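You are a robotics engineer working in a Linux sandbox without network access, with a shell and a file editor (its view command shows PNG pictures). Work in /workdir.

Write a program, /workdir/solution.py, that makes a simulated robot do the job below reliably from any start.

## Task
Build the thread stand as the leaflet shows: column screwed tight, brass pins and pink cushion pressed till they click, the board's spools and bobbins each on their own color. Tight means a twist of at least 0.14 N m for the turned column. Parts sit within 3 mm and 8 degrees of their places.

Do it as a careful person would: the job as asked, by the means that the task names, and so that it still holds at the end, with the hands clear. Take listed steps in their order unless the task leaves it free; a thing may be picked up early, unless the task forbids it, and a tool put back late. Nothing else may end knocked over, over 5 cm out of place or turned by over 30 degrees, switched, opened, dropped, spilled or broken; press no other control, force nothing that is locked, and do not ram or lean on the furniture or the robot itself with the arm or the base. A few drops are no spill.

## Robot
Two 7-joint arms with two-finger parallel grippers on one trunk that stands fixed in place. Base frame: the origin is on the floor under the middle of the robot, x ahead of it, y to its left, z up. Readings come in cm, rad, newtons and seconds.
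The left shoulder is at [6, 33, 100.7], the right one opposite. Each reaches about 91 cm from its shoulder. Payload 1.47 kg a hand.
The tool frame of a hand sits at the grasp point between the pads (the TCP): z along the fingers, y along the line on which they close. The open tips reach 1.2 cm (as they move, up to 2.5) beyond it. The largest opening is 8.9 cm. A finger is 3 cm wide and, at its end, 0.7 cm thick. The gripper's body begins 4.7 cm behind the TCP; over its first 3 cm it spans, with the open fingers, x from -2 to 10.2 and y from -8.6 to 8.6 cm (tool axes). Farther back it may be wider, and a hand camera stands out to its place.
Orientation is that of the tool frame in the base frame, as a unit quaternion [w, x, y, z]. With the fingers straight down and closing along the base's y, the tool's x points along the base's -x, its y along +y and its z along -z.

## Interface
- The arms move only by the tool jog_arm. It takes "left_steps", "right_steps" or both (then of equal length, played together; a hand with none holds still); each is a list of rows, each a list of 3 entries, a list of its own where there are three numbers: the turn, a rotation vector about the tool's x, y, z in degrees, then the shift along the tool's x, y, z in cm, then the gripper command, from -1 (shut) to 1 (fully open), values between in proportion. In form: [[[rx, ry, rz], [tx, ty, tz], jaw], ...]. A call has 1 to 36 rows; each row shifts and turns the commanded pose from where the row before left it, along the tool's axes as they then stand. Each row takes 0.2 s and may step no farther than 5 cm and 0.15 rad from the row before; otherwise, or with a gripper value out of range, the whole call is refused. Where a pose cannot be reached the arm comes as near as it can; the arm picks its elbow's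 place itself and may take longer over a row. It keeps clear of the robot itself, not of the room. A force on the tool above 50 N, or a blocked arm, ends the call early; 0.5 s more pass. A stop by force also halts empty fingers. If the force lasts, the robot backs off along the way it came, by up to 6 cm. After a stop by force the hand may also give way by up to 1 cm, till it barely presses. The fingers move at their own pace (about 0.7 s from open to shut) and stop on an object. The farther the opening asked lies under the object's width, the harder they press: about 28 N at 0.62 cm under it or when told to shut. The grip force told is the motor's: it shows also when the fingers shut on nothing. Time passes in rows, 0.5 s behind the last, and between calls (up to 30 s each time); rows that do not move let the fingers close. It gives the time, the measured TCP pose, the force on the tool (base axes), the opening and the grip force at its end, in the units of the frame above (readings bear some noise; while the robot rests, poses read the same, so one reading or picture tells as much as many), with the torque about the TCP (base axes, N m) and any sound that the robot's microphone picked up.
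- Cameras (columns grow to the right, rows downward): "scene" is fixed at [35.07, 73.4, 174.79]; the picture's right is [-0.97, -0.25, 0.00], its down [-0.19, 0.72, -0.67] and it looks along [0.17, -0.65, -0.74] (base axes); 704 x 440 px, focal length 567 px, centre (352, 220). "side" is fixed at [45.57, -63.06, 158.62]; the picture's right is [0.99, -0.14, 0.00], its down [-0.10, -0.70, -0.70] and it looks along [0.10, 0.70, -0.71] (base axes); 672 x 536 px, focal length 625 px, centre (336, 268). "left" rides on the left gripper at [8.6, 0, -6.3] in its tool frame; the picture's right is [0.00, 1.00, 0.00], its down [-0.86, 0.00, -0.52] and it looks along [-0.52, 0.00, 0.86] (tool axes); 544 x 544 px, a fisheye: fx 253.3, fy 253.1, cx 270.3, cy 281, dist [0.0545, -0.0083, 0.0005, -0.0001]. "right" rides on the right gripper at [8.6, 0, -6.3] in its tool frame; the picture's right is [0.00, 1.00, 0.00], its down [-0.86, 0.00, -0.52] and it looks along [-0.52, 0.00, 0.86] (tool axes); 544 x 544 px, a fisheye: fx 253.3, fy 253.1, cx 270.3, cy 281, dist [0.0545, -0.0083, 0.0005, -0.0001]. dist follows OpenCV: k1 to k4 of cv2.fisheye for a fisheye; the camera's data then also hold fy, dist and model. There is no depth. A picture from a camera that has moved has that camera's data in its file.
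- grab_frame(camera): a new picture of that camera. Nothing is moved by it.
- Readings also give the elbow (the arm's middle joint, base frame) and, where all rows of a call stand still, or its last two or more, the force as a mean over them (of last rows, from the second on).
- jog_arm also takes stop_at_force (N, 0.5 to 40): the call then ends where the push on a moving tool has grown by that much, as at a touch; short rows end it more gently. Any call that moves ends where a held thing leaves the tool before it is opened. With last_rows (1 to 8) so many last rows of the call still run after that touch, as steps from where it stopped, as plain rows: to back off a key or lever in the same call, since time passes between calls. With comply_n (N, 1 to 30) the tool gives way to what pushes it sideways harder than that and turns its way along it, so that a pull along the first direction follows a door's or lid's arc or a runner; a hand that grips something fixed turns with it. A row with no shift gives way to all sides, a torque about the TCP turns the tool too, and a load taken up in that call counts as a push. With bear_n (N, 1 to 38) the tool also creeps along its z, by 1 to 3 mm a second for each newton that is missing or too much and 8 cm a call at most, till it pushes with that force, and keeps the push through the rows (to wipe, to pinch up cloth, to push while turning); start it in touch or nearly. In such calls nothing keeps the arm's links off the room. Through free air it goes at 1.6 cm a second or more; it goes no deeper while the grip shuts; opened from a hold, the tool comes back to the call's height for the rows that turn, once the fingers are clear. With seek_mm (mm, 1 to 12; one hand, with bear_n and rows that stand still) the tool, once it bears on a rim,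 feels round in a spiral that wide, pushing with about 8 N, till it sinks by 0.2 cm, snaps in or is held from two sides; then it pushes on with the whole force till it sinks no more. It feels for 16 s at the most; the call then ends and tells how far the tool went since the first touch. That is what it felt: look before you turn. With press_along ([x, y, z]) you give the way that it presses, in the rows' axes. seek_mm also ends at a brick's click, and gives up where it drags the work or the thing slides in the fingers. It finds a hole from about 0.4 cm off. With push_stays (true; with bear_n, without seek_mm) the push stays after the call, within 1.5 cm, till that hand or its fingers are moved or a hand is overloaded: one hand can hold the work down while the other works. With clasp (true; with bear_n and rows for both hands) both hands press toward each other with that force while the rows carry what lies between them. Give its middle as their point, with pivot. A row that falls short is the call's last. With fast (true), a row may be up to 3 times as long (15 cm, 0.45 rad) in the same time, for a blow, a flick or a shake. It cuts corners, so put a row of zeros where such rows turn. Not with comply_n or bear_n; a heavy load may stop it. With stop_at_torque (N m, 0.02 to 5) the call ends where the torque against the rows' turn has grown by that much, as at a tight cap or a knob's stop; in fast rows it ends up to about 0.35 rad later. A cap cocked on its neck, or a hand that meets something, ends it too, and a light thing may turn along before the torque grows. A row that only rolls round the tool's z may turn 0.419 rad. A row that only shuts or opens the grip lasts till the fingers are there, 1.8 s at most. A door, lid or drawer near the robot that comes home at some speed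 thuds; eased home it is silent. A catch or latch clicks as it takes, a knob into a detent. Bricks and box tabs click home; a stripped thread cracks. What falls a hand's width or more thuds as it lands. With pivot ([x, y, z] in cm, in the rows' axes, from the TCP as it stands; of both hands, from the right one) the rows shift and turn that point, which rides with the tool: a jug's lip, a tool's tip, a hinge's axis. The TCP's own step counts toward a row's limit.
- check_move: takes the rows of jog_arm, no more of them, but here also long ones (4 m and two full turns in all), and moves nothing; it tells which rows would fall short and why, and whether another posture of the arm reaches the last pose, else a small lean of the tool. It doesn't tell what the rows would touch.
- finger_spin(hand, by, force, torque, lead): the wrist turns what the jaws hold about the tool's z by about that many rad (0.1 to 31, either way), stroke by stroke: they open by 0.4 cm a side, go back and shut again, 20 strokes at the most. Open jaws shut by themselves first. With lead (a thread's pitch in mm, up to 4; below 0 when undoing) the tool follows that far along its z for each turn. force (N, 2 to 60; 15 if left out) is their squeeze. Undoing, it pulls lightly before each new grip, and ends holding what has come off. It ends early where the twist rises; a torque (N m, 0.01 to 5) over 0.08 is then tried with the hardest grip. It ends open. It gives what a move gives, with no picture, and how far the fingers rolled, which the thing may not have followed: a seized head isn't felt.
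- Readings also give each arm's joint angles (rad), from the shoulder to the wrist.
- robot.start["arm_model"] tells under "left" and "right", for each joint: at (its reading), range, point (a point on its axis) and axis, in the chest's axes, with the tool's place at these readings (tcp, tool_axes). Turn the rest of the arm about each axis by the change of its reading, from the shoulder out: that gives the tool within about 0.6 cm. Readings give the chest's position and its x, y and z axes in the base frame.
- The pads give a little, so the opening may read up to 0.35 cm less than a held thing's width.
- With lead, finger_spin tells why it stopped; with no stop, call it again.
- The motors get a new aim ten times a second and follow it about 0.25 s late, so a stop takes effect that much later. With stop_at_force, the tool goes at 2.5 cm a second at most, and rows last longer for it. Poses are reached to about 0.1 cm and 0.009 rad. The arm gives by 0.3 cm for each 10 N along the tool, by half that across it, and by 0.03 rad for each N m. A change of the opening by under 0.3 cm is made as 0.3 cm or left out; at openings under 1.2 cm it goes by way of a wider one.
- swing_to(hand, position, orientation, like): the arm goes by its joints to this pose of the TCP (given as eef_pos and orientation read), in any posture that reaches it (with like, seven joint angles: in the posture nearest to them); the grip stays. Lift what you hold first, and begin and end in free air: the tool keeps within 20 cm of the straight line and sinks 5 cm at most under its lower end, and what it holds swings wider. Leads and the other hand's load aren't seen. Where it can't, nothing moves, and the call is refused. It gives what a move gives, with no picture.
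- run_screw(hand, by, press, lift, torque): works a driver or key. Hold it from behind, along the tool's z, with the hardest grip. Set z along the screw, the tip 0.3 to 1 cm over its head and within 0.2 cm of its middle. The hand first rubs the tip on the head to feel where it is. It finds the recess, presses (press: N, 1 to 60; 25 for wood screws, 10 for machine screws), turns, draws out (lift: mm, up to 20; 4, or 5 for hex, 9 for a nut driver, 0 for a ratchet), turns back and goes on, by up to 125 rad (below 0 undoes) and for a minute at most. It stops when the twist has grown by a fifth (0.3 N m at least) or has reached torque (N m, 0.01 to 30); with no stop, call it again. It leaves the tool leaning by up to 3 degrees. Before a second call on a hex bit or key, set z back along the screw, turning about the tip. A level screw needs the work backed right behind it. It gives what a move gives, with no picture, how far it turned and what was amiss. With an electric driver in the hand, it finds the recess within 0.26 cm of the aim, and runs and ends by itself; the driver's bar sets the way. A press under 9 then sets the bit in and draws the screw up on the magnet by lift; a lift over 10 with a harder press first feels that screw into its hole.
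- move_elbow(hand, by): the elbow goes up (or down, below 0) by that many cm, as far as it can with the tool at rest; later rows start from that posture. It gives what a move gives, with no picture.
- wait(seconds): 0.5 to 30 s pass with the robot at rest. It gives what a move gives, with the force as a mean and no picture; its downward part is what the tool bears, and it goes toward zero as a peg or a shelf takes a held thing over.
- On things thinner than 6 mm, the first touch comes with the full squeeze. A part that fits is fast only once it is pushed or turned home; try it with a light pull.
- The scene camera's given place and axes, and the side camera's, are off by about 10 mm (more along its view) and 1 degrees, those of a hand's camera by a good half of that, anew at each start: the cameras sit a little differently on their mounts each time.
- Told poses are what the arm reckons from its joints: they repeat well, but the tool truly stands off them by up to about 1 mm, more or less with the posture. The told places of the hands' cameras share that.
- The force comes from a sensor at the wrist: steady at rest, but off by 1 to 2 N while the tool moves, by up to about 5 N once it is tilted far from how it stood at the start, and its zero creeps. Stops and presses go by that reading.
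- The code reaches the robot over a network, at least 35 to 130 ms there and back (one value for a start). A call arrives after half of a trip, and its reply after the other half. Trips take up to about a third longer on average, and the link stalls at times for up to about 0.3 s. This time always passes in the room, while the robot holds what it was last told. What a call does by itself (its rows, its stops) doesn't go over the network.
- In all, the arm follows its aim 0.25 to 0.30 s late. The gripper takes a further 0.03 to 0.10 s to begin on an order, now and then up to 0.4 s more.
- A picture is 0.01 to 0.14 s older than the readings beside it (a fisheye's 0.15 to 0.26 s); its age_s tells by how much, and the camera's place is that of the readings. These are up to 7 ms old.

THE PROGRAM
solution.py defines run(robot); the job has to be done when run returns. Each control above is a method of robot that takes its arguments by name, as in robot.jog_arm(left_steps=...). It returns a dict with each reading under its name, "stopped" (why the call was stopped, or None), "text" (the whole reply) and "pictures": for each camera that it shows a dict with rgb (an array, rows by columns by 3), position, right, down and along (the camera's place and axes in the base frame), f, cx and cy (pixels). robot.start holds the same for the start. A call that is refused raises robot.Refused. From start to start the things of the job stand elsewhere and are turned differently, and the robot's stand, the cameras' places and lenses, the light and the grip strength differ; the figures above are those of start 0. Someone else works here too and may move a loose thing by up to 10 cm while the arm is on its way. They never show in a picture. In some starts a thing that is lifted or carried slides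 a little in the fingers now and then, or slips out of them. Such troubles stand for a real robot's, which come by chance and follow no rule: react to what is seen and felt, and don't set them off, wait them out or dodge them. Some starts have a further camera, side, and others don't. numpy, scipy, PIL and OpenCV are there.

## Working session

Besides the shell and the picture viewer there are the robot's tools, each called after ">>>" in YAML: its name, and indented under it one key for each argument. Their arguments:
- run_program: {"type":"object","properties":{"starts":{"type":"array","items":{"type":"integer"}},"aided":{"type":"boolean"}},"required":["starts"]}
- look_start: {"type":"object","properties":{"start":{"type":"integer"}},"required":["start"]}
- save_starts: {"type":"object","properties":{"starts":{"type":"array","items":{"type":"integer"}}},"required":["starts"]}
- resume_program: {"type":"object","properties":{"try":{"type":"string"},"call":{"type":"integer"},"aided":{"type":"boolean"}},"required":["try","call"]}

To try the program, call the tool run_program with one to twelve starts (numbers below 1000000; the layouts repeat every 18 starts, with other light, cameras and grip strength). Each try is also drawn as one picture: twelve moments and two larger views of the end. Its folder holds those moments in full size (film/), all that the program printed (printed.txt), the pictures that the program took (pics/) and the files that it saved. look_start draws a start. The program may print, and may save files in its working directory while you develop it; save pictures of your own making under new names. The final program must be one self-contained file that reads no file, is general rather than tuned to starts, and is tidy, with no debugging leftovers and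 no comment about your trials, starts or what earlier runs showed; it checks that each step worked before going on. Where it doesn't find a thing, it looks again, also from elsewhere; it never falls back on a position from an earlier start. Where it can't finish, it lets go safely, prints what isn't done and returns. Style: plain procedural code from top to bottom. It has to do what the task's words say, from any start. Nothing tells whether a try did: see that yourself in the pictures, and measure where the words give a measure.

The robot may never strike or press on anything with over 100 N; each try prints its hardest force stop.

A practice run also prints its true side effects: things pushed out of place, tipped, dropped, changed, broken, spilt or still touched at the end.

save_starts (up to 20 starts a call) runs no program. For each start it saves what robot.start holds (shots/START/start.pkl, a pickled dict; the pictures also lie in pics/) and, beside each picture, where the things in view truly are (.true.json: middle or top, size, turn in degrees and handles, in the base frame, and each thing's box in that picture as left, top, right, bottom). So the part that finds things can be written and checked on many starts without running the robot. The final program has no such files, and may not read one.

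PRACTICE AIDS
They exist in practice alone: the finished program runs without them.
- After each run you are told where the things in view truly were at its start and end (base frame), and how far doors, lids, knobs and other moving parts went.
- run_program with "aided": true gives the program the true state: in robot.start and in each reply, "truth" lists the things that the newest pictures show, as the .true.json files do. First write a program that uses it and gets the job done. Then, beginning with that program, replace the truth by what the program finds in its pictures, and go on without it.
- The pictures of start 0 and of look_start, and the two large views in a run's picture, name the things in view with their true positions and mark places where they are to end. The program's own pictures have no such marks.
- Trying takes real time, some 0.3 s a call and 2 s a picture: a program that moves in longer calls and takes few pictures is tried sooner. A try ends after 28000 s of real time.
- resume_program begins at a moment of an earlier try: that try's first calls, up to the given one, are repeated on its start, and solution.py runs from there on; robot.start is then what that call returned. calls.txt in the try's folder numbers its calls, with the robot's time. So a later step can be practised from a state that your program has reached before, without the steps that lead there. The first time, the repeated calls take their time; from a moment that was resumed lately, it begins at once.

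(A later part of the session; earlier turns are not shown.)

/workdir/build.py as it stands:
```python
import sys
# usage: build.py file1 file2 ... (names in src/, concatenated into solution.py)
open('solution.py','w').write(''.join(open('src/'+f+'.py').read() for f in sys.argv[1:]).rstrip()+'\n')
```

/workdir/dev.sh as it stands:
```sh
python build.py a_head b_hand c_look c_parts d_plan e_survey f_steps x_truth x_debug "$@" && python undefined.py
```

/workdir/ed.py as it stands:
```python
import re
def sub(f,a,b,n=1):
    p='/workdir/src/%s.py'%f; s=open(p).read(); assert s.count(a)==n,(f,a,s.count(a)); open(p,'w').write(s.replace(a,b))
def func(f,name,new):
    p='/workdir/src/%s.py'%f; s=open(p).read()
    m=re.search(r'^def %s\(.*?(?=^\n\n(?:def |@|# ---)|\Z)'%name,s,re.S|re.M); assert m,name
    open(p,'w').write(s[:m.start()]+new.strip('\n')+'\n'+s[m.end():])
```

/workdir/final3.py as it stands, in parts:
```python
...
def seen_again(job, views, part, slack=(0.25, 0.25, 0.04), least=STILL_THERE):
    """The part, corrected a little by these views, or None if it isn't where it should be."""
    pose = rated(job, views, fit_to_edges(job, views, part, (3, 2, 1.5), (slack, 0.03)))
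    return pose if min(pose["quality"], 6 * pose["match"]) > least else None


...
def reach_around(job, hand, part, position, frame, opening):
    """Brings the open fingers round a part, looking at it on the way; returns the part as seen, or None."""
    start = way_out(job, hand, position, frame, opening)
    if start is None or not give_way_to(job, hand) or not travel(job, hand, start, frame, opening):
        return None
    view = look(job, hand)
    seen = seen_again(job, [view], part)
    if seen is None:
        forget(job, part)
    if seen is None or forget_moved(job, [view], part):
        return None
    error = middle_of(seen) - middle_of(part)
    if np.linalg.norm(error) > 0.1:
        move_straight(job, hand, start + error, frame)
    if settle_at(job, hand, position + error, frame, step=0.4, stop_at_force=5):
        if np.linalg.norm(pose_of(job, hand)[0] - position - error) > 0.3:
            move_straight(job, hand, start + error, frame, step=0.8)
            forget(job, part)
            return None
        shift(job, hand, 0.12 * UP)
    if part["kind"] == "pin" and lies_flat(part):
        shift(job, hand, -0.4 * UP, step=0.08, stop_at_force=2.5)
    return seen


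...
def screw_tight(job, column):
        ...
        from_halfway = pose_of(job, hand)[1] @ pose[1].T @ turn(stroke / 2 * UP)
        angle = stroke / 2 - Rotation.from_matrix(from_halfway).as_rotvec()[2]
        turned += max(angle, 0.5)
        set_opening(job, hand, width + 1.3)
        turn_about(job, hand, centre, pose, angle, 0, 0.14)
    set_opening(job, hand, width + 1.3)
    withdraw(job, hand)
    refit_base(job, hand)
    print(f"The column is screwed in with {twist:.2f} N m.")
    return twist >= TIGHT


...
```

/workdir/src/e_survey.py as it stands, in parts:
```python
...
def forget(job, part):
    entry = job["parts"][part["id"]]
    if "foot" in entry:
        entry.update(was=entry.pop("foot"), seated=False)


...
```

```bash
cd /workdir && sed -n 1,175p src/c_look.py
```

```text
# ---------------------------------------------------------------- pictures

def camera_of(job, view, mount=None):
    """Place and axes of a view's camera, corrected by how it truly sits on its hand."""
    mount = job["mount"][view["hand"]] if mount is None else mount
    return view["position"] - job["offset"][view["hand"]] + view["axes"] @ mount[:3], view["axes"] @ turn(mount[3:])


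def bent(view, angle):
    k1, k2, k3, k4 = view["dist"]
    square = angle * angle
    return angle * (1 + square * (k1 + square * (k2 + square * (k3 + square * k4))))


def project(view, camera, points):
    local = (points - camera[0]) @ camera[1]
    radius = np.hypot(local[..., 0], local[..., 1]) + 1e-9
    scale = bent(view, np.minimum(np.arctan2(radius, local[..., 2]), 1.5)) / radius
    return local[..., :2] * scale[..., None] * view["focal"] + view["centre"]


def rays(view, camera, pixels):
    flat = (pixels - view["centre"]) / view["focal"]
    angles = np.linspace(0, 1.5, 300)
    angle = np.interp(np.linalg.norm(flat, axis=-1), bent(view, angles), angles)[..., None]
    return np.concatenate([unit(flat) * np.sin(angle), np.cos(angle)], axis=-1) @ camera[1].T


def pixel_values(image, pixels):
    """Values at the nearest pixels; the picture's border stands for all that lies outside."""
    columns = np.clip(pixels[..., 0] + 0.5, 0, image.shape[1] - 1).astype(np.intp)
    rows = np.clip(pixels[..., 1] + 0.5, 0, image.shape[0] - 1).astype(np.intp)
    return image[rows, columns]


def clear_pixels(view, camera, tool, width):
    """Where a picture shows the room and not the gripper or the lens's rim."""
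    height, breadth = view["shape"]
    clear = np.zeros((height, breadth), np.uint8)
    cv2.circle(clear, tuple(int(v) for v in view["centre"]), int(1.1 * view["focal"][0]), 1, -1)
    clear[[0, 1, -2, -1]] = clear[:, [0, 1, -2, -1]] = 0
    pad, tip = width / 2, tip_reach(width)
    for side in (-1, 1):
        fingers = [(x, side * (pad + y), tip - z) for x in (-1.5, 1.5)
                   for y, z in ((0, 0), (0.8, 0), (1.5, 1.2), (0, 3), (1.6, 3), (0, 5), (4, 5))]
        corners = project(view, camera, tool[0] + np.array(fingers) @ tool[1].T)
        cv2.fillConvexPoly(clear, cv2.convexHull(corners.round().astype(np.int32)), 0)
    clear[int(project(view, camera, tool[0] + tool[1] @ (2.4, 0, -4.2))[1]):] = 0
    return cv2.erode(clear, np.ones((5, 5), np.uint8)) > 0


def grey_of(job, view, rgb):
    """The colour that the grey board has in this picture."""
    samples = rgb[::8, ::8][view["clear"][::8, ::8]]
    if "stand" in job:
        x, y = np.meshgrid(np.arange(-9.5, 9.6), np.arange(-32, 32.1))
        points = np.stack([x, y, 0 * x + BOARD[2][1]], axis=-1)[(np.abs(x) > 8.5) | (np.abs(y) > 9.5)]
        pixels = project(view, camera_of(job, view), on_stand(job, points))
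        seen = pixel_values(view["clear"], pixels)
        if seen.sum() > 60:
            samples = pixel_values(rgb, pixels[seen])
    brightest = samples.max(axis=1)
    greyish = (samples.min(axis=1) > 0.7 * brightest) & (brightest > 50) & (brightest < 250)
    return np.median(samples[greyish], axis=0) if greyish.sum() > 20 else np.full(3, 140, np.float32)


def too_broad(mask, saturation):
    """The patches of a mask that are too broad to be a pin, less the stripes of stronger colour on them."""
    square = np.ones((15, 15), np.uint8)
    broad = cv2.dilate(cv2.morphologyEx(mask.astype(np.uint8), cv2.MORPH_OPEN, square), np.ones((9, 9), np.uint8))
    stripes = cv2.morphologyEx(cv2.GaussianBlur(saturation, (0, 0), 1), cv2.MORPH_TOPHAT, square) > 0.15
    return (broad > 0) & ~stripes


def make_view(job, hand, picture, tool, width):
    """A picture with its camera, and with its colours balanced on the board."""
    left, _, right = np.linalg.svd(np.array([picture["right"], picture["down"], picture["along"]]).T)
    view = dict(hand=hand, position=np.array(picture["position"]), axes=left @ right, dist=picture["dist"],
                focal=np.array([picture["f"], picture["fy"]]), centre=np.array([picture["cx"], picture["cy"]]),
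                shape=picture["rgb"].shape[:2])
    view["clear"] = clear_pixels(view, camera_of(job, view), tool, width)
    rgb = cv2.GaussianBlur(picture["rgb"].astype(np.float32), (0, 0), 0.6)
    rgb = rgb * (np.float32(BOARD_GREY) / grey_of(job, view, rgb)).astype(np.float32)
    hue, saturation, value = cv2.split(cv2.cvtColor(rgb, cv2.COLOR_RGB2HSV))
    shares = dict(dark=(0.3 - value) / 0.15, white=(value - 0.6) / 0.1 * (saturation < 0.2))
    for name, ranges in PAINTS.items():
        shares[name] = np.maximum.reduce([
            np.minimum.reduce([0.5 + ((high - low) / 2 - np.abs((hue - (low + high) / 2 + 180) % 360 - 180)) / 5,
                               0.5 + (saturation - least) / 0.14, (value - 0.03) / 0.04])
            for low, high, least in ranges])
    shares["brass"][too_broad(shares["brass"] > 0.1, saturation)] = 0
    view["paint"] = {name: (255 * np.clip(share, 0, 1) * view["clear"]).astype(np.uint8)
                     for name, share in shares.items()}
    red, green, blue = cv2.split(np.log(rgb + 0.08))
    view["tones"] = np.dstack([(red + green + blue) / 4, red - green, (red + green) / 2 - blue])
    return view


def look(job, hand):
    picture = job["robot"].grab_frame(camera=hand)["pictures"][hand]
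    return make_view(job, hand, picture, pose_of(job, hand), width_of(job, hand))


def nearest_edges(view, pixels, normals, reach):
    """Along each normal, the place and the strength of the best colour step within reach."""
    steps = np.arange(-reach - 1.5, reach + 1.6, 0.5)
    line = (pixels[:, None] + steps[:, None] * normals[:, None]).astype(np.float32)
    tones = cv2.remap(view["tones"], line[..., 0], line[..., 1], cv2.INTER_LINEAR)
    rise = np.linalg.norm(tones[:, 4:] - tones[:, :-4], axis=2)
    before, middle, after, steps = rise[:, :-2], rise[:, 1:-1], rise[:, 2:], steps[3:-3]
    peaks = np.sqrt(middle) * (middle >= before) * (middle > after) * (1 - 0.5 * (steps / reach) ** 2)
    best = np.arange(len(pixels)), peaks.argmax(axis=1)
    bend = np.minimum(before[best] - 2 * middle[best] + after[best], -1e-6)
    offsets = steps[best[1]] + 0.25 * np.clip((before[best] - after[best]) / bend, -1, 1)
    strength = middle[best] * (peaks[best] > 0) * pixel_values(view["clear"], pixels)
    return pixels + offsets[:, None] * normals, strength


def normals_of(view, camera, points, tangents):
    """Pixels of points on an outline, with the outline's normals in the picture."""
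    pixels = project(view, camera, points)
    along = unit(project(view, camera, points + 0.01 * tangents) - pixels)
    return pixels, np.c_[along[:, 1], -along[:, 0]]


# ---------------------------------------------------------------- finding the base and the cameras' mounts

def spots_of(view, colour, count):
    """Middles and areas of the largest spots of a colour."""
    mask = cv2.morphologyEx((view["paint"][colour] > 127).astype(np.uint8), cv2.MORPH_OPEN, np.ones((2, 2), np.uint8))
    _, _, stats, middles = cv2.connectedComponentsWithStats(mask)
    order = 1 + np.argsort(-stats[1:, cv2.CC_STAT_AREA])[:count]
    return [(middles[i] - 0.5, stats[i, cv2.CC_STAT_AREA]) for i in order if stats[i, cv2.CC_STAT_AREA] >= 12]


def stand_at(values):
    return dict(origin=np.array(values[:3]), axes=turn(values[3] * UP))


def find_base(job, view):
    """The base's frame from three of its dots, as (x, y, z, turn), or None."""
    camera, colours = camera_of(job, view), ("yellow", "green", "blue")
    model = np.array([complex(*HOLES[colour]) for colour in colours])
    best, least = None, 0.6
    for spots in itertools.product(*[spots_of(view, colour, 8) for colour in colours]):
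        lines = rays(view, camera, np.array([middle for middle, _ in spots]))
        seen = (lines[:, 0] + 1j * lines[:, 1]) / np.maximum(-lines[:, 2], 0.05)
        (scale, middle), *_ = np.linalg.lstsq(np.c_[model, np.ones(3)], seen, rcond=None)
        height = 1 / max(abs(scale), 1e-6)
        areas = np.array([area for _, area in spots]) / view["focal"].prod() * height ** 2 / np.abs(lines[:, 2]) ** 3
        misfit = np.abs(seen - scale * model - middle).max() * height
        misfit += np.abs(np.sqrt(areas / np.pi) - DOT_RADIUS).mean()
        if misfit < least:
            best = np.r_[camera[0] + height * np.array([middle.real, middle.imag, -1]), np.angle(scale)]
            least = misfit
    return best


def fit_to_dots(job, hand, views, base, free):
    """Fits the camera's mount (6 values) and the base's frame (4 values) to the dots, as far as they are free.

    Returns both and the misfit in pixels.
    """
    middles = np.array([(*HOLES[colour], 0) for colour in COLOURS])
    rims = (middles[:, None] + DOT_RADIUS * ring(40)).reshape(-1, 3)
    tangents = np.tile(np.cross(UP, ring(40)), (4, 1))
    values = np.r_[job["mount"][hand], base]

    def in_room(points):
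        return values[6:9] + points @ turn(values[9] * UP).T

    def misfits(chosen):
        values[free] = chosen
```

```bash
cd /workdir && python - <<'E'
from ed import *
sub('f_steps','''    """Brings the open fingers round a part, looking at it on the way; returns the part as seen, or None."""
''','''    """Brings the open fingers round a part, looking at it on the way; returns the part as seen, or None.

    A part that has just been seen on its seat may hardly show against the base; the grip will tell.
    """
''')
sub('f_steps','''    seen = seen_again(job, [view], part)
    if seen is None:
        forget(job, part)
''','''    seen = seen_again(job, [view], part) or (dict(part) if part["seated"] else None)
    if seen is None:
        forget(job, part)
''')
sub('f_steps','''print(f"The column is screwed in with {twist:.2f} N m.")''','''print(f"Twist on the column: {twist:.2f} N m.")''')
E
diff -r src src_final3; bash dev.sh x_column
```

```text
diff -r src/f_steps.py src_final3/f_steps.py
21,24c21
<     """Brings the open fingers round a part, looking at it on the way; returns the part as seen, or None.
< 
<     A part that has just been seen on its seat may hardly show against the base; the grip will tell.
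<     """
---
>     """Brings the open fingers round a part, looking at it on the way; returns the part as seen, or None."""
29c26
<     seen = seen_again(job, [view], part) or (dict(part) if part["seated"] else None)
---
>     seen = seen_again(job, [view], part)
388c385
<     print(f"Twist on the column: {twist:.2f} N m.")
---
>     print(f"The column is screwed in with {twist:.2f} N m.")
Only in src: x_column.py
```

```bash
cd /workdir && python - <<'E'
from ed import *
sub('f_steps','''(dict(part) if part["seated"] else None)''','''(part if part["seated"] else None)''')
E
cat > src/x_column.py <<'E'

_ds=do_step
def do_step(job,kind):
    _ds(job,kind); return False
E
bash dev.sh x_column
```

```text
(no output)
```

>>> run_program:
  starts: [140]
  aided: true

```text
start 140: the program ran to its end; ended at 612 s after 340 calls; force stops 0; side effects: none; picture: runs/041_start140/film.png
truly, at the start (base frame, cm): green wooden spool middle [70.2, 39.0, 88.4], turned -83.0 degrees; green plastic bobbin middle [71.1, 25.4, 87.5], turned 99.0 degrees; red wooden spool middle [79.8, 35.7, 88.9], turned 112.0 degrees; red plastic bobbin middle [60.4, 18.4, 87.5], turned -152.0 degrees; blue wooden spool middle [69.9, 20.7, 88.9], turned 133.0 degrees; blue plastic bobbin middle [60.1, 38.1, 86.6], turned 152.0 degrees; yellow wooden spool middle [56.1, 10.5, 87.5], turned 89.0 degrees; yellow plastic bobbin middle [62.8, 24.0, 87.5], turned 53.0 degrees; cushion collar middle [58.1, -12.7, 87.4], turned 13.0 degrees; turned column middle [69.8, -6.5, 88.3], turned 84.0 degrees; brass pin middle [63.2, -8.5, 90.7], turned -90.0 degrees; brass pin middle [63.2, -13.3, 90.7], turned -90.0 degrees; brass pin middle [63.2, -18.1, 90.7], turned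 -90.0 degrees; brass pin middle [63.2, -22.9, 90.7], turned -90.0 degrees; pink cushion top middle [80.0, -26.8, 88.9], turned 151.0 degrees
truly, at the end (base frame, cm): green wooden spool middle [70.3, 39.0, 88.4], turned -82.0 degrees; green plastic bobbin middle [71.1, 25.4, 87.5], turned 99.0 degrees; red wooden spool middle [79.8, 35.7, 88.9], turned 112.0 degrees; red plastic bobbin middle [60.4, 18.4, 87.5], turned -152.0 degrees; blue wooden spool middle [69.9, 20.7, 88.9], turned 133.0 degrees; blue plastic bobbin middle [60.1, 38.1, 86.6], turned 152.0 degrees; yellow wooden spool middle [56.1, 10.5, 87.5], turned 89.0 degrees; yellow plastic bobbin middle [62.8, 24.0, 87.5], turned 53.0 degrees; cushion collar middle [58.0, -12.7, 87.4], turned 13.0 degrees; turned column middle [69.0, 4.0, 94.0], turned -163.0 degrees; brass pin middle [63.2, -8.5, 90.7], turned -90.0 degrees; brass pin middle [63.2, -13.3, 90.7], turned -90.0 degrees; brass pin middle [63.2, -18.1, 90.7], turned -90.0 degrees; brass pin middle [63.2, -22.9, 90.7], turned -90.0 degrees; pink cushion top middle [80.0, -26.8, 88.9], turned 151.0 degrees
Twist on the column: 0.20 N m.
Not done: cushion, yellow spool, red spool, green spool, blue spool, yellow bobbin, red bobbin, green bobbin, blue bobbin, collar, pin, pin, pin, pin.
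```

```bash
cd /workdir && cp final3.py solution.py; grep -n "screw_tight\|seen_again\|twist_home =" runs/041_start140/log.txt | cut -c1-200; cat src/a_head.py
```

```text
50: 153  283.8     seen_again column [  0.79 -10.45  -0.6 ] [ 0.99 -0.11 -0.02] -> [0.12 0.07 0.  ] m0.55 c1.00 true-est [ 0.06 -0.16  0.  ] tilt 91
56: 163  302.9    seen_again column [  3.   -21.    -0.52] [-0.71  0.71  0.  ] m0.55 c1.00 -> None
66: 187  339.5     seen_again column [  3.29 -20.55  -0.6 ] [-0.71  0.7  -0.02] -> [-0.   -0.01 -0.01] m0.76 c0.98 true-est [ 0.01 -0.05  0.01] tilt 91
93: 226  411.7   > screw_tight  column [0.  0.  5.4] [0. 0. 1.]
98: 237  433.3     seen_again column [0.  0.  5.4] [0. 0. 1.] -> None
99: 315  575.4      . screw_tight [68.79  4.07 96.8 ] F [-0.9 -1.  -0.5] T [ 0.06 -0.07 -0.1 ] w 2.57 17.9  the torque grew by the amount asked; the commanded pose is n
107: 325  587.6    < twist_home = 0.20
109: 338  606.1   < screw_tight = True
"""Builds the thread stand in the leaflet's order: column, pins, spools, bobbins, collar, cushion.

Lengths are in cm. A part is a body of revolution, placed by the middle of its foot and by its
axis from foot to top. The dict "job" carries the robot, its last reading and all that was seen.
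"""
import contextlib
import functools
import itertools

import cv2
import numpy as np
from scipy import ndimage
from scipy.optimize import least_squares
from scipy.spatial.transform import Rotation

HANDS = ("left", "right")
COLOURS = ("yellow", "red", "green", "blue")
UP = np.array([0.0, 0.0, 1.0])
FINGERS_DOWN = np.diag([1.0, -1.0, -1.0])

# hull: cylinders (radius, from, to) that enclose the part; bands: the stretches that the pads may
# hold, as (from, to, width, least length of contact); two_way: both ends look much alike.
KINDS = {
    "column": dict(hull=[(1.48, 0, 1.9), (1.29, 0, 8.55), (0.38, 8.5, 10.2)], two_way=False,
                   bands=[(3.95, 8.5, 2.55, 2.0), (0.0, 1.6, 2.92, 1.3), (8.55, 10.2, 0.74, 1.2)]),
    "pin": dict(hull=[(0.25, 0, 7.6)], two_way=True, bands=[(3.2, 7.6, 0.5, 1.8)]),
    "spool": dict(hull=[(1.6, 0, 4.0)], two_way=True, bands=[(0.0, 4.0, 3.15, 1.4)]),
    "bobbin": dict(hull=[(1.0, 0, 1.2)], two_way=True, bands=[(0.0, 1.2, 2.0, 0.7)]),
    "collar": dict(hull=[(2.8, 0, 1.6)], two_way=False, bands=[(0.3, 1.6, 5.55, 0.7)]),
    "cushion": dict(hull=[(1.8, 0, 4.1), (2.35, 0.6, 3.8)], two_way=False, bands=[(1.2, 3.2, 4.65, 1.2)]),
}

# What a part looks like, from the middle of its foot to the middle of its top: radius, height and
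# the paint of the stretch that begins there ("own" is the colour of a spool or bobbin).
PROFILES = {
    "column": [(0, 0, "dark"), (0.3, 0, "wood"), (1.42, 0, "wood"), (1.47, 1.58, "wood"), (0.99, 2.2, "wood"),
               (0.91, 3.0, "wood"), (1.27, 3.92, "wood"), (1.26, 6.82, "wood"), (1.0, 7.44, "wood"),
               (1.25, 8.02, "wood"), (1.23, 8.5, "wood"), (0.4, 8.55, "wood"), (0.35, 10.2, "wood"), (0, 10.2, "")],
    "pin": [(0, 0, "brass"), (0.25, 0, "brass"), (0.25, 7.6, "brass"), (0, 7.6, "")],
    "spool": [(0, 0, "dark"), (0.28, 0, ""), (0.63, 0, "own"), (1.19, 0, ""), (1.47, 0, ""), (1.6, 0.15, ""),
              (1.56, 0.45, ""), (1.48, 0.48, "own"), (1.48, 3.52, ""), (1.56, 3.55, ""), (1.6, 3.85, ""), (1.47, 4, ""),
              (1.19, 4, "own"), (0.63, 4, ""), (0.28, 4, "dark"), (0, 4, "")],
    "bobbin": [(0, 0, "dark"), (0.24, 0, "own"), (1.01, 0.06, "own"), (1.01, 1.14, "own"), (0.24, 1.2, "dark"),
               (0, 1.2, "")],
    "collar": [(0, 0, "dark"), (0.4, 0, "wood"), (2.44, 0, "wood"), (2.74, 0.28, "wood"), (2.79, 1.25, "wood"),
               (2.56, 1.5, "wood"), (2.5, 0.56, "wood"), (0.4, 0.52, "dark"), (0, 0.52, "")],
    "cushion": [(0, 0, "dark"), (0.4, 0, "wood"), (1.76, 0, "wood"), (1.8, 0.5, "pink"), (2.13, 0.8, "pink"),
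                (2.32, 1.7, "pink"), (2.33, 2.85, "pink"), (2.07, 3.56, "pink"), (1.3, 3.92, "pink"),
                (0.5, 4.08, "white"), (0, 4.1, "")],
}

# The workplace in the frame of the base's top face: boxes as (from, to) along x, y and z.
BOARD = ((-10.0, 12.0), (-33.0, 33.0), (-4.0, -2.0))
TABLE = ((-14.0, 60.0), (-90.0, 90.0), (-9.0, -2.9))
PLATE = ((-6.6, 6.6), (-6.6, 6.6), (-4.0, 0.0))
RACK = ((-7.0, -4.6), (-29.0, -10.4), (-4.0, -0.4))
FIXTURES = (
    BOARD, TABLE, PLATE, RACK,
    ((-7.8, 7.8), (-3.1, 3.1), (-4.0, -1.0)),      # jig
    ((-3.1, 3.1), (-7.8, 7.8), (-4.0, -1.0)),
    ((-0.3, 0.3), (-0.3, 0.3), (-4.0, 1.3)),       # the column's stud
    ((10.2, 12.0), (-20.3, 20.3), (-4.0, -0.7)),   # the leaflet's ledge
    ((27.0, 60.0), (-90.0, 90.0), (-4.0, 40.0)),   # the machines at the back
)
LEAFLET = dict(foot=np.array([11.0, 0.0, -2.0]), lean=np.radians(27), half_width=20.9, length=33.0)
WOOL_CONE = dict(foot=np.array([23.0, -27.0, -2.9]), radius=4.8, height=15.5)
HOLES = dict(yellow=(-4.1, -4.1), red=(-4.1, 4.1), green=(4.1, -4.1), blue=(4.1, 4.1))
DOT_RADIUS = 2.14

# Where each kind ends, in the leaflet's order. height: of its foot over the base; entry: how much
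# higher it meets its hole or peg; sink: how far below that it is surely in; play: how far off the
# middle it still goes in; proud: how much too high it stands till it is screwed or pressed home;
# gaps: how far above its place it may be let go.
SEATS = {
    "column": dict(height=0.0, entry=1.3, sink=0.55, play=0.1, proud=0.3, gaps=(0.3,)),
    "pin": dict(height=-1.2, entry=1.2, sink=0.25, play=0.08, proud=0.4, gaps=(0,)),
    "spool": dict(height=0.0, entry=6.4, sink=1.0, play=0.25, proud=0, gaps=(0, 0.8, 1.6)),
    "bobbin": dict(height=4.0, entry=2.4, sink=0.8, play=0.18, proud=0, gaps=(0, 0.6, 1.1)),
    "collar": dict(height=8.5, entry=1.7, sink=0.7, play=0.1, proud=0, gaps=(0, 0.5)),
    "cushion": dict(height=9.0, entry=1.25, sink=0.55, play=0.1, proud=0.1, gaps=(0,)),
}
PUSH_FITS = ("pin", "cushion")
TIGHT = 0.2   # N m; a margin over the 0.14 asked for
CAMERA = np.array([8.6, 0.0, -6.3])
PLAIN_POSTURE = [-0.46, -0.47, 0.0, 2.04, 0.0, 1.57, 0.0]
RELEASE_PLAY = 0.8
CARRY_STEPS = dict(pin=0.7)   # cm a row; a pin that slips from a fast hand is flung far
SAG = 1.3     # room under a carried part, beyond the usual, in case it slides in the fingers
GOOD_PLAN, FAIR_PLAN, POOR_PLAN, POOR_GRIP = 3.8, 2.6, 1.2, 1.5
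SURE, FOUND, STILL_THERE, GONE = 2.2, 1.4, 1.1, 0.7   # marks on the scale of a pose's "quality"

# Paints as ranges (hue from, hue to, least saturation), once a picture is balanced on the board's grey.
BOARD_GREY = (0.485, 0.5, 0.515)
PAINTS = dict(yellow=[(37, 64, 0.5), (42, 64, 0.25)], red=[(-10, 7, 0.27)], green=[(100, 155, 0.2)],
              blue=[(213, 243, 0.24)], pink=[(-40, -10, 0.25)], wood=[(6, 26, 0.3), (4, 22, 0.15)],
              brass=[(25, 48, 0.48), (31, 48, 0.25)])


# ---------------------------------------------------------------- geometry

def unit(v):
    v = np.asarray(v, float)
    return v / np.maximum(np.linalg.norm(v, axis=-1, keepdims=True), 1e-9)


def turn(rotvec):
    return Rotation.from_rotvec(rotvec).as_matrix()


def angle_between(a, b):
    return np.degrees(np.arccos(np.clip(np.sum(unit(a) * unit(b), axis=-1), -1, 1)))


def ring(count):
    angles = np.arange(count) * 2 * np.pi / count
    return np.c_[np.cos(angles), np.sin(angles), 0 * angles]


def frame_along(axis, beside=(0.0, 1.0, 0.0)):
    """Frames whose z is the axis and whose y lies as near to `beside` as it can."""
    z = unit(axis)
    x = np.cross(beside, z)
    x = unit(np.where(np.linalg.norm(x, axis=-1, keepdims=True) < 0.05, np.cross(UP, z), x))
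    return np.stack([x, np.cross(z, x), z], axis=-1)


def length_of(kind):
    return max(top for _, _, top in KINDS[kind]["hull"])


def radius_of(kind):
    return max(radius for radius, _, _ in KINDS[kind]["hull"])


def middle_of(part):
    return part["foot"] + part["axis"] * length_of(part["kind"]) / 2


def name_of(part):
    return (part.get("colour", "") + " " + part["kind"]).strip()


def lies_flat(part):
    return abs(part["axis"][2]) < 0.3


def placed(part, foot, axis):
    return dict(part, foot=np.asarray(foot, float), axis=unit(axis))


def reversed_part(part):
    return placed(part, part["foot"] + part["axis"] * length_of(part["kind"]), -part["axis"])


def on_stand(job, point):
    """A point of the workplace's frame, in the robot's frame."""
    return job["stand"]["origin"] + np.asarray(point, float) @ job["stand"]["axes"].T


def on_base(job, point):
    """The same for the base itself, which has some play in its jig."""
    return job["base"][:3] + np.asarray(point, float) @ turn(job["base"][3] * UP).T


def in_stand(job, point):
    return (point - job["stand"]["origin"]) @ job["stand"]["axes"]


def corner_distance(*excesses):
    """Signed distance from a shape, given how far a point lies beyond each pair of its faces."""
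    outside = np.sqrt(sum(np.maximum(e, 0) ** 2 for e in excesses))
    return outside + np.minimum(np.maximum.reduce(excesses), 0)


def box_distance(points, box):
    return corner_distance(*[np.abs(points[..., i] - (a + b) / 2) - (b - a) / 2
                             for i, (a, b) in enumerate(box)])


def hull_distance(points, foot, axis, hull):
    offset = points - foot.astype(points.dtype)
    along = offset @ axis.astype(points.dtype)
    across = np.sqrt(np.maximum(np.einsum("...i,...i", offset, offset) - along ** 2, 0))
    return np.minimum.reduce([corner_distance(across - r, np.abs(along - (a + b) / 2) - (b - a) / 2)
                              for r, a, b in hull])


def part_distance(points, part):
    return hull_distance(points, part["foot"], part["axis"], KINDS[part["kind"]]["hull"])


def fixture_distance(job, points):
    if "stand" not in job:
        return points[..., 2] - job["shoulder"]["left"][2]
    local = in_stand(job, points).astype(np.float32)
    found = [box_distance(local, box) for box in FIXTURES]
    found.append(hull_distance(local, WOOL_CONE["foot"], UP, [(WOOL_CONE["radius"], 0, WOOL_CONE["height"])]))
    x, y, z = np.moveaxis(local - LEAFLET["foot"].astype(np.float32), -1, 0)
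    sin, cos = float(np.sin(LEAFLET["lean"])), float(np.cos(LEAFLET["lean"]))
    found.append(corner_distance(z * sin - x * cos, np.abs(y) - LEAFLET["half_width"],
                                 x * sin + z * cos - LEAFLET["length"]))
    return np.minimum.reduce(found)


def scene_distance(job, points, parts):
    """Distance of points from the fixtures and from these parts."""
    points = np.asarray(points, np.float32)
    flat = points.reshape(-1, 3)
    distance = fixture_distance(job, flat)
    for part in parts:
        reach = np.hypot(length_of(part["kind"]) / 2, radius_of(part["kind"])) + 7
        offset = flat - middle_of(part).astype(np.float32)
        near = np.einsum("ij,ij->i", offset, offset) < reach ** 2
        distance[near] = np.minimum(distance[near], part_distance(flat[near], part))
    return distance.reshape(points.shape[:-1])


def other_parts(job, part=None):
    """The parts whose place is known, without this one."""
    return [p for p in job["parts"] if "foot" in p and (part is None or p["id"] != part["id"])]
```

```bash
cd /workdir && export OMP_NUM_THREADS=1 && python build.py a_head b_hand c_look c_parts d_plan e_survey f_steps && python undefined.py && cp solution.py final4.py && rm -rf src_final4 && cp -r src src_final4 && diff final3.py final4.py; awk 'length>120' solution.py | wc -l; grep -n -i "truth\|pickle\|open(\|DEV\|trial" solution.py
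```

```text
1645c1645,1648
<     """Brings the open fingers round a part, looking at it on the way; returns the part as seen, or None."""
---
>     """Brings the open fingers round a part, looking at it on the way; returns the part as seen, or None.
> 
>     A part that has just been seen on its seat may hardly show against the base; the grip will tell.
>     """
1650c1653
<     seen = seen_again(job, [view], part)
---
>     seen = seen_again(job, [view], part) or (part if part["seated"] else None)
2009c2012
<     print(f"The column is screwed in with {twist:.2f} N m.")
---
>     print(f"Twist on the column: {twist:.2f} N m.")
0
```

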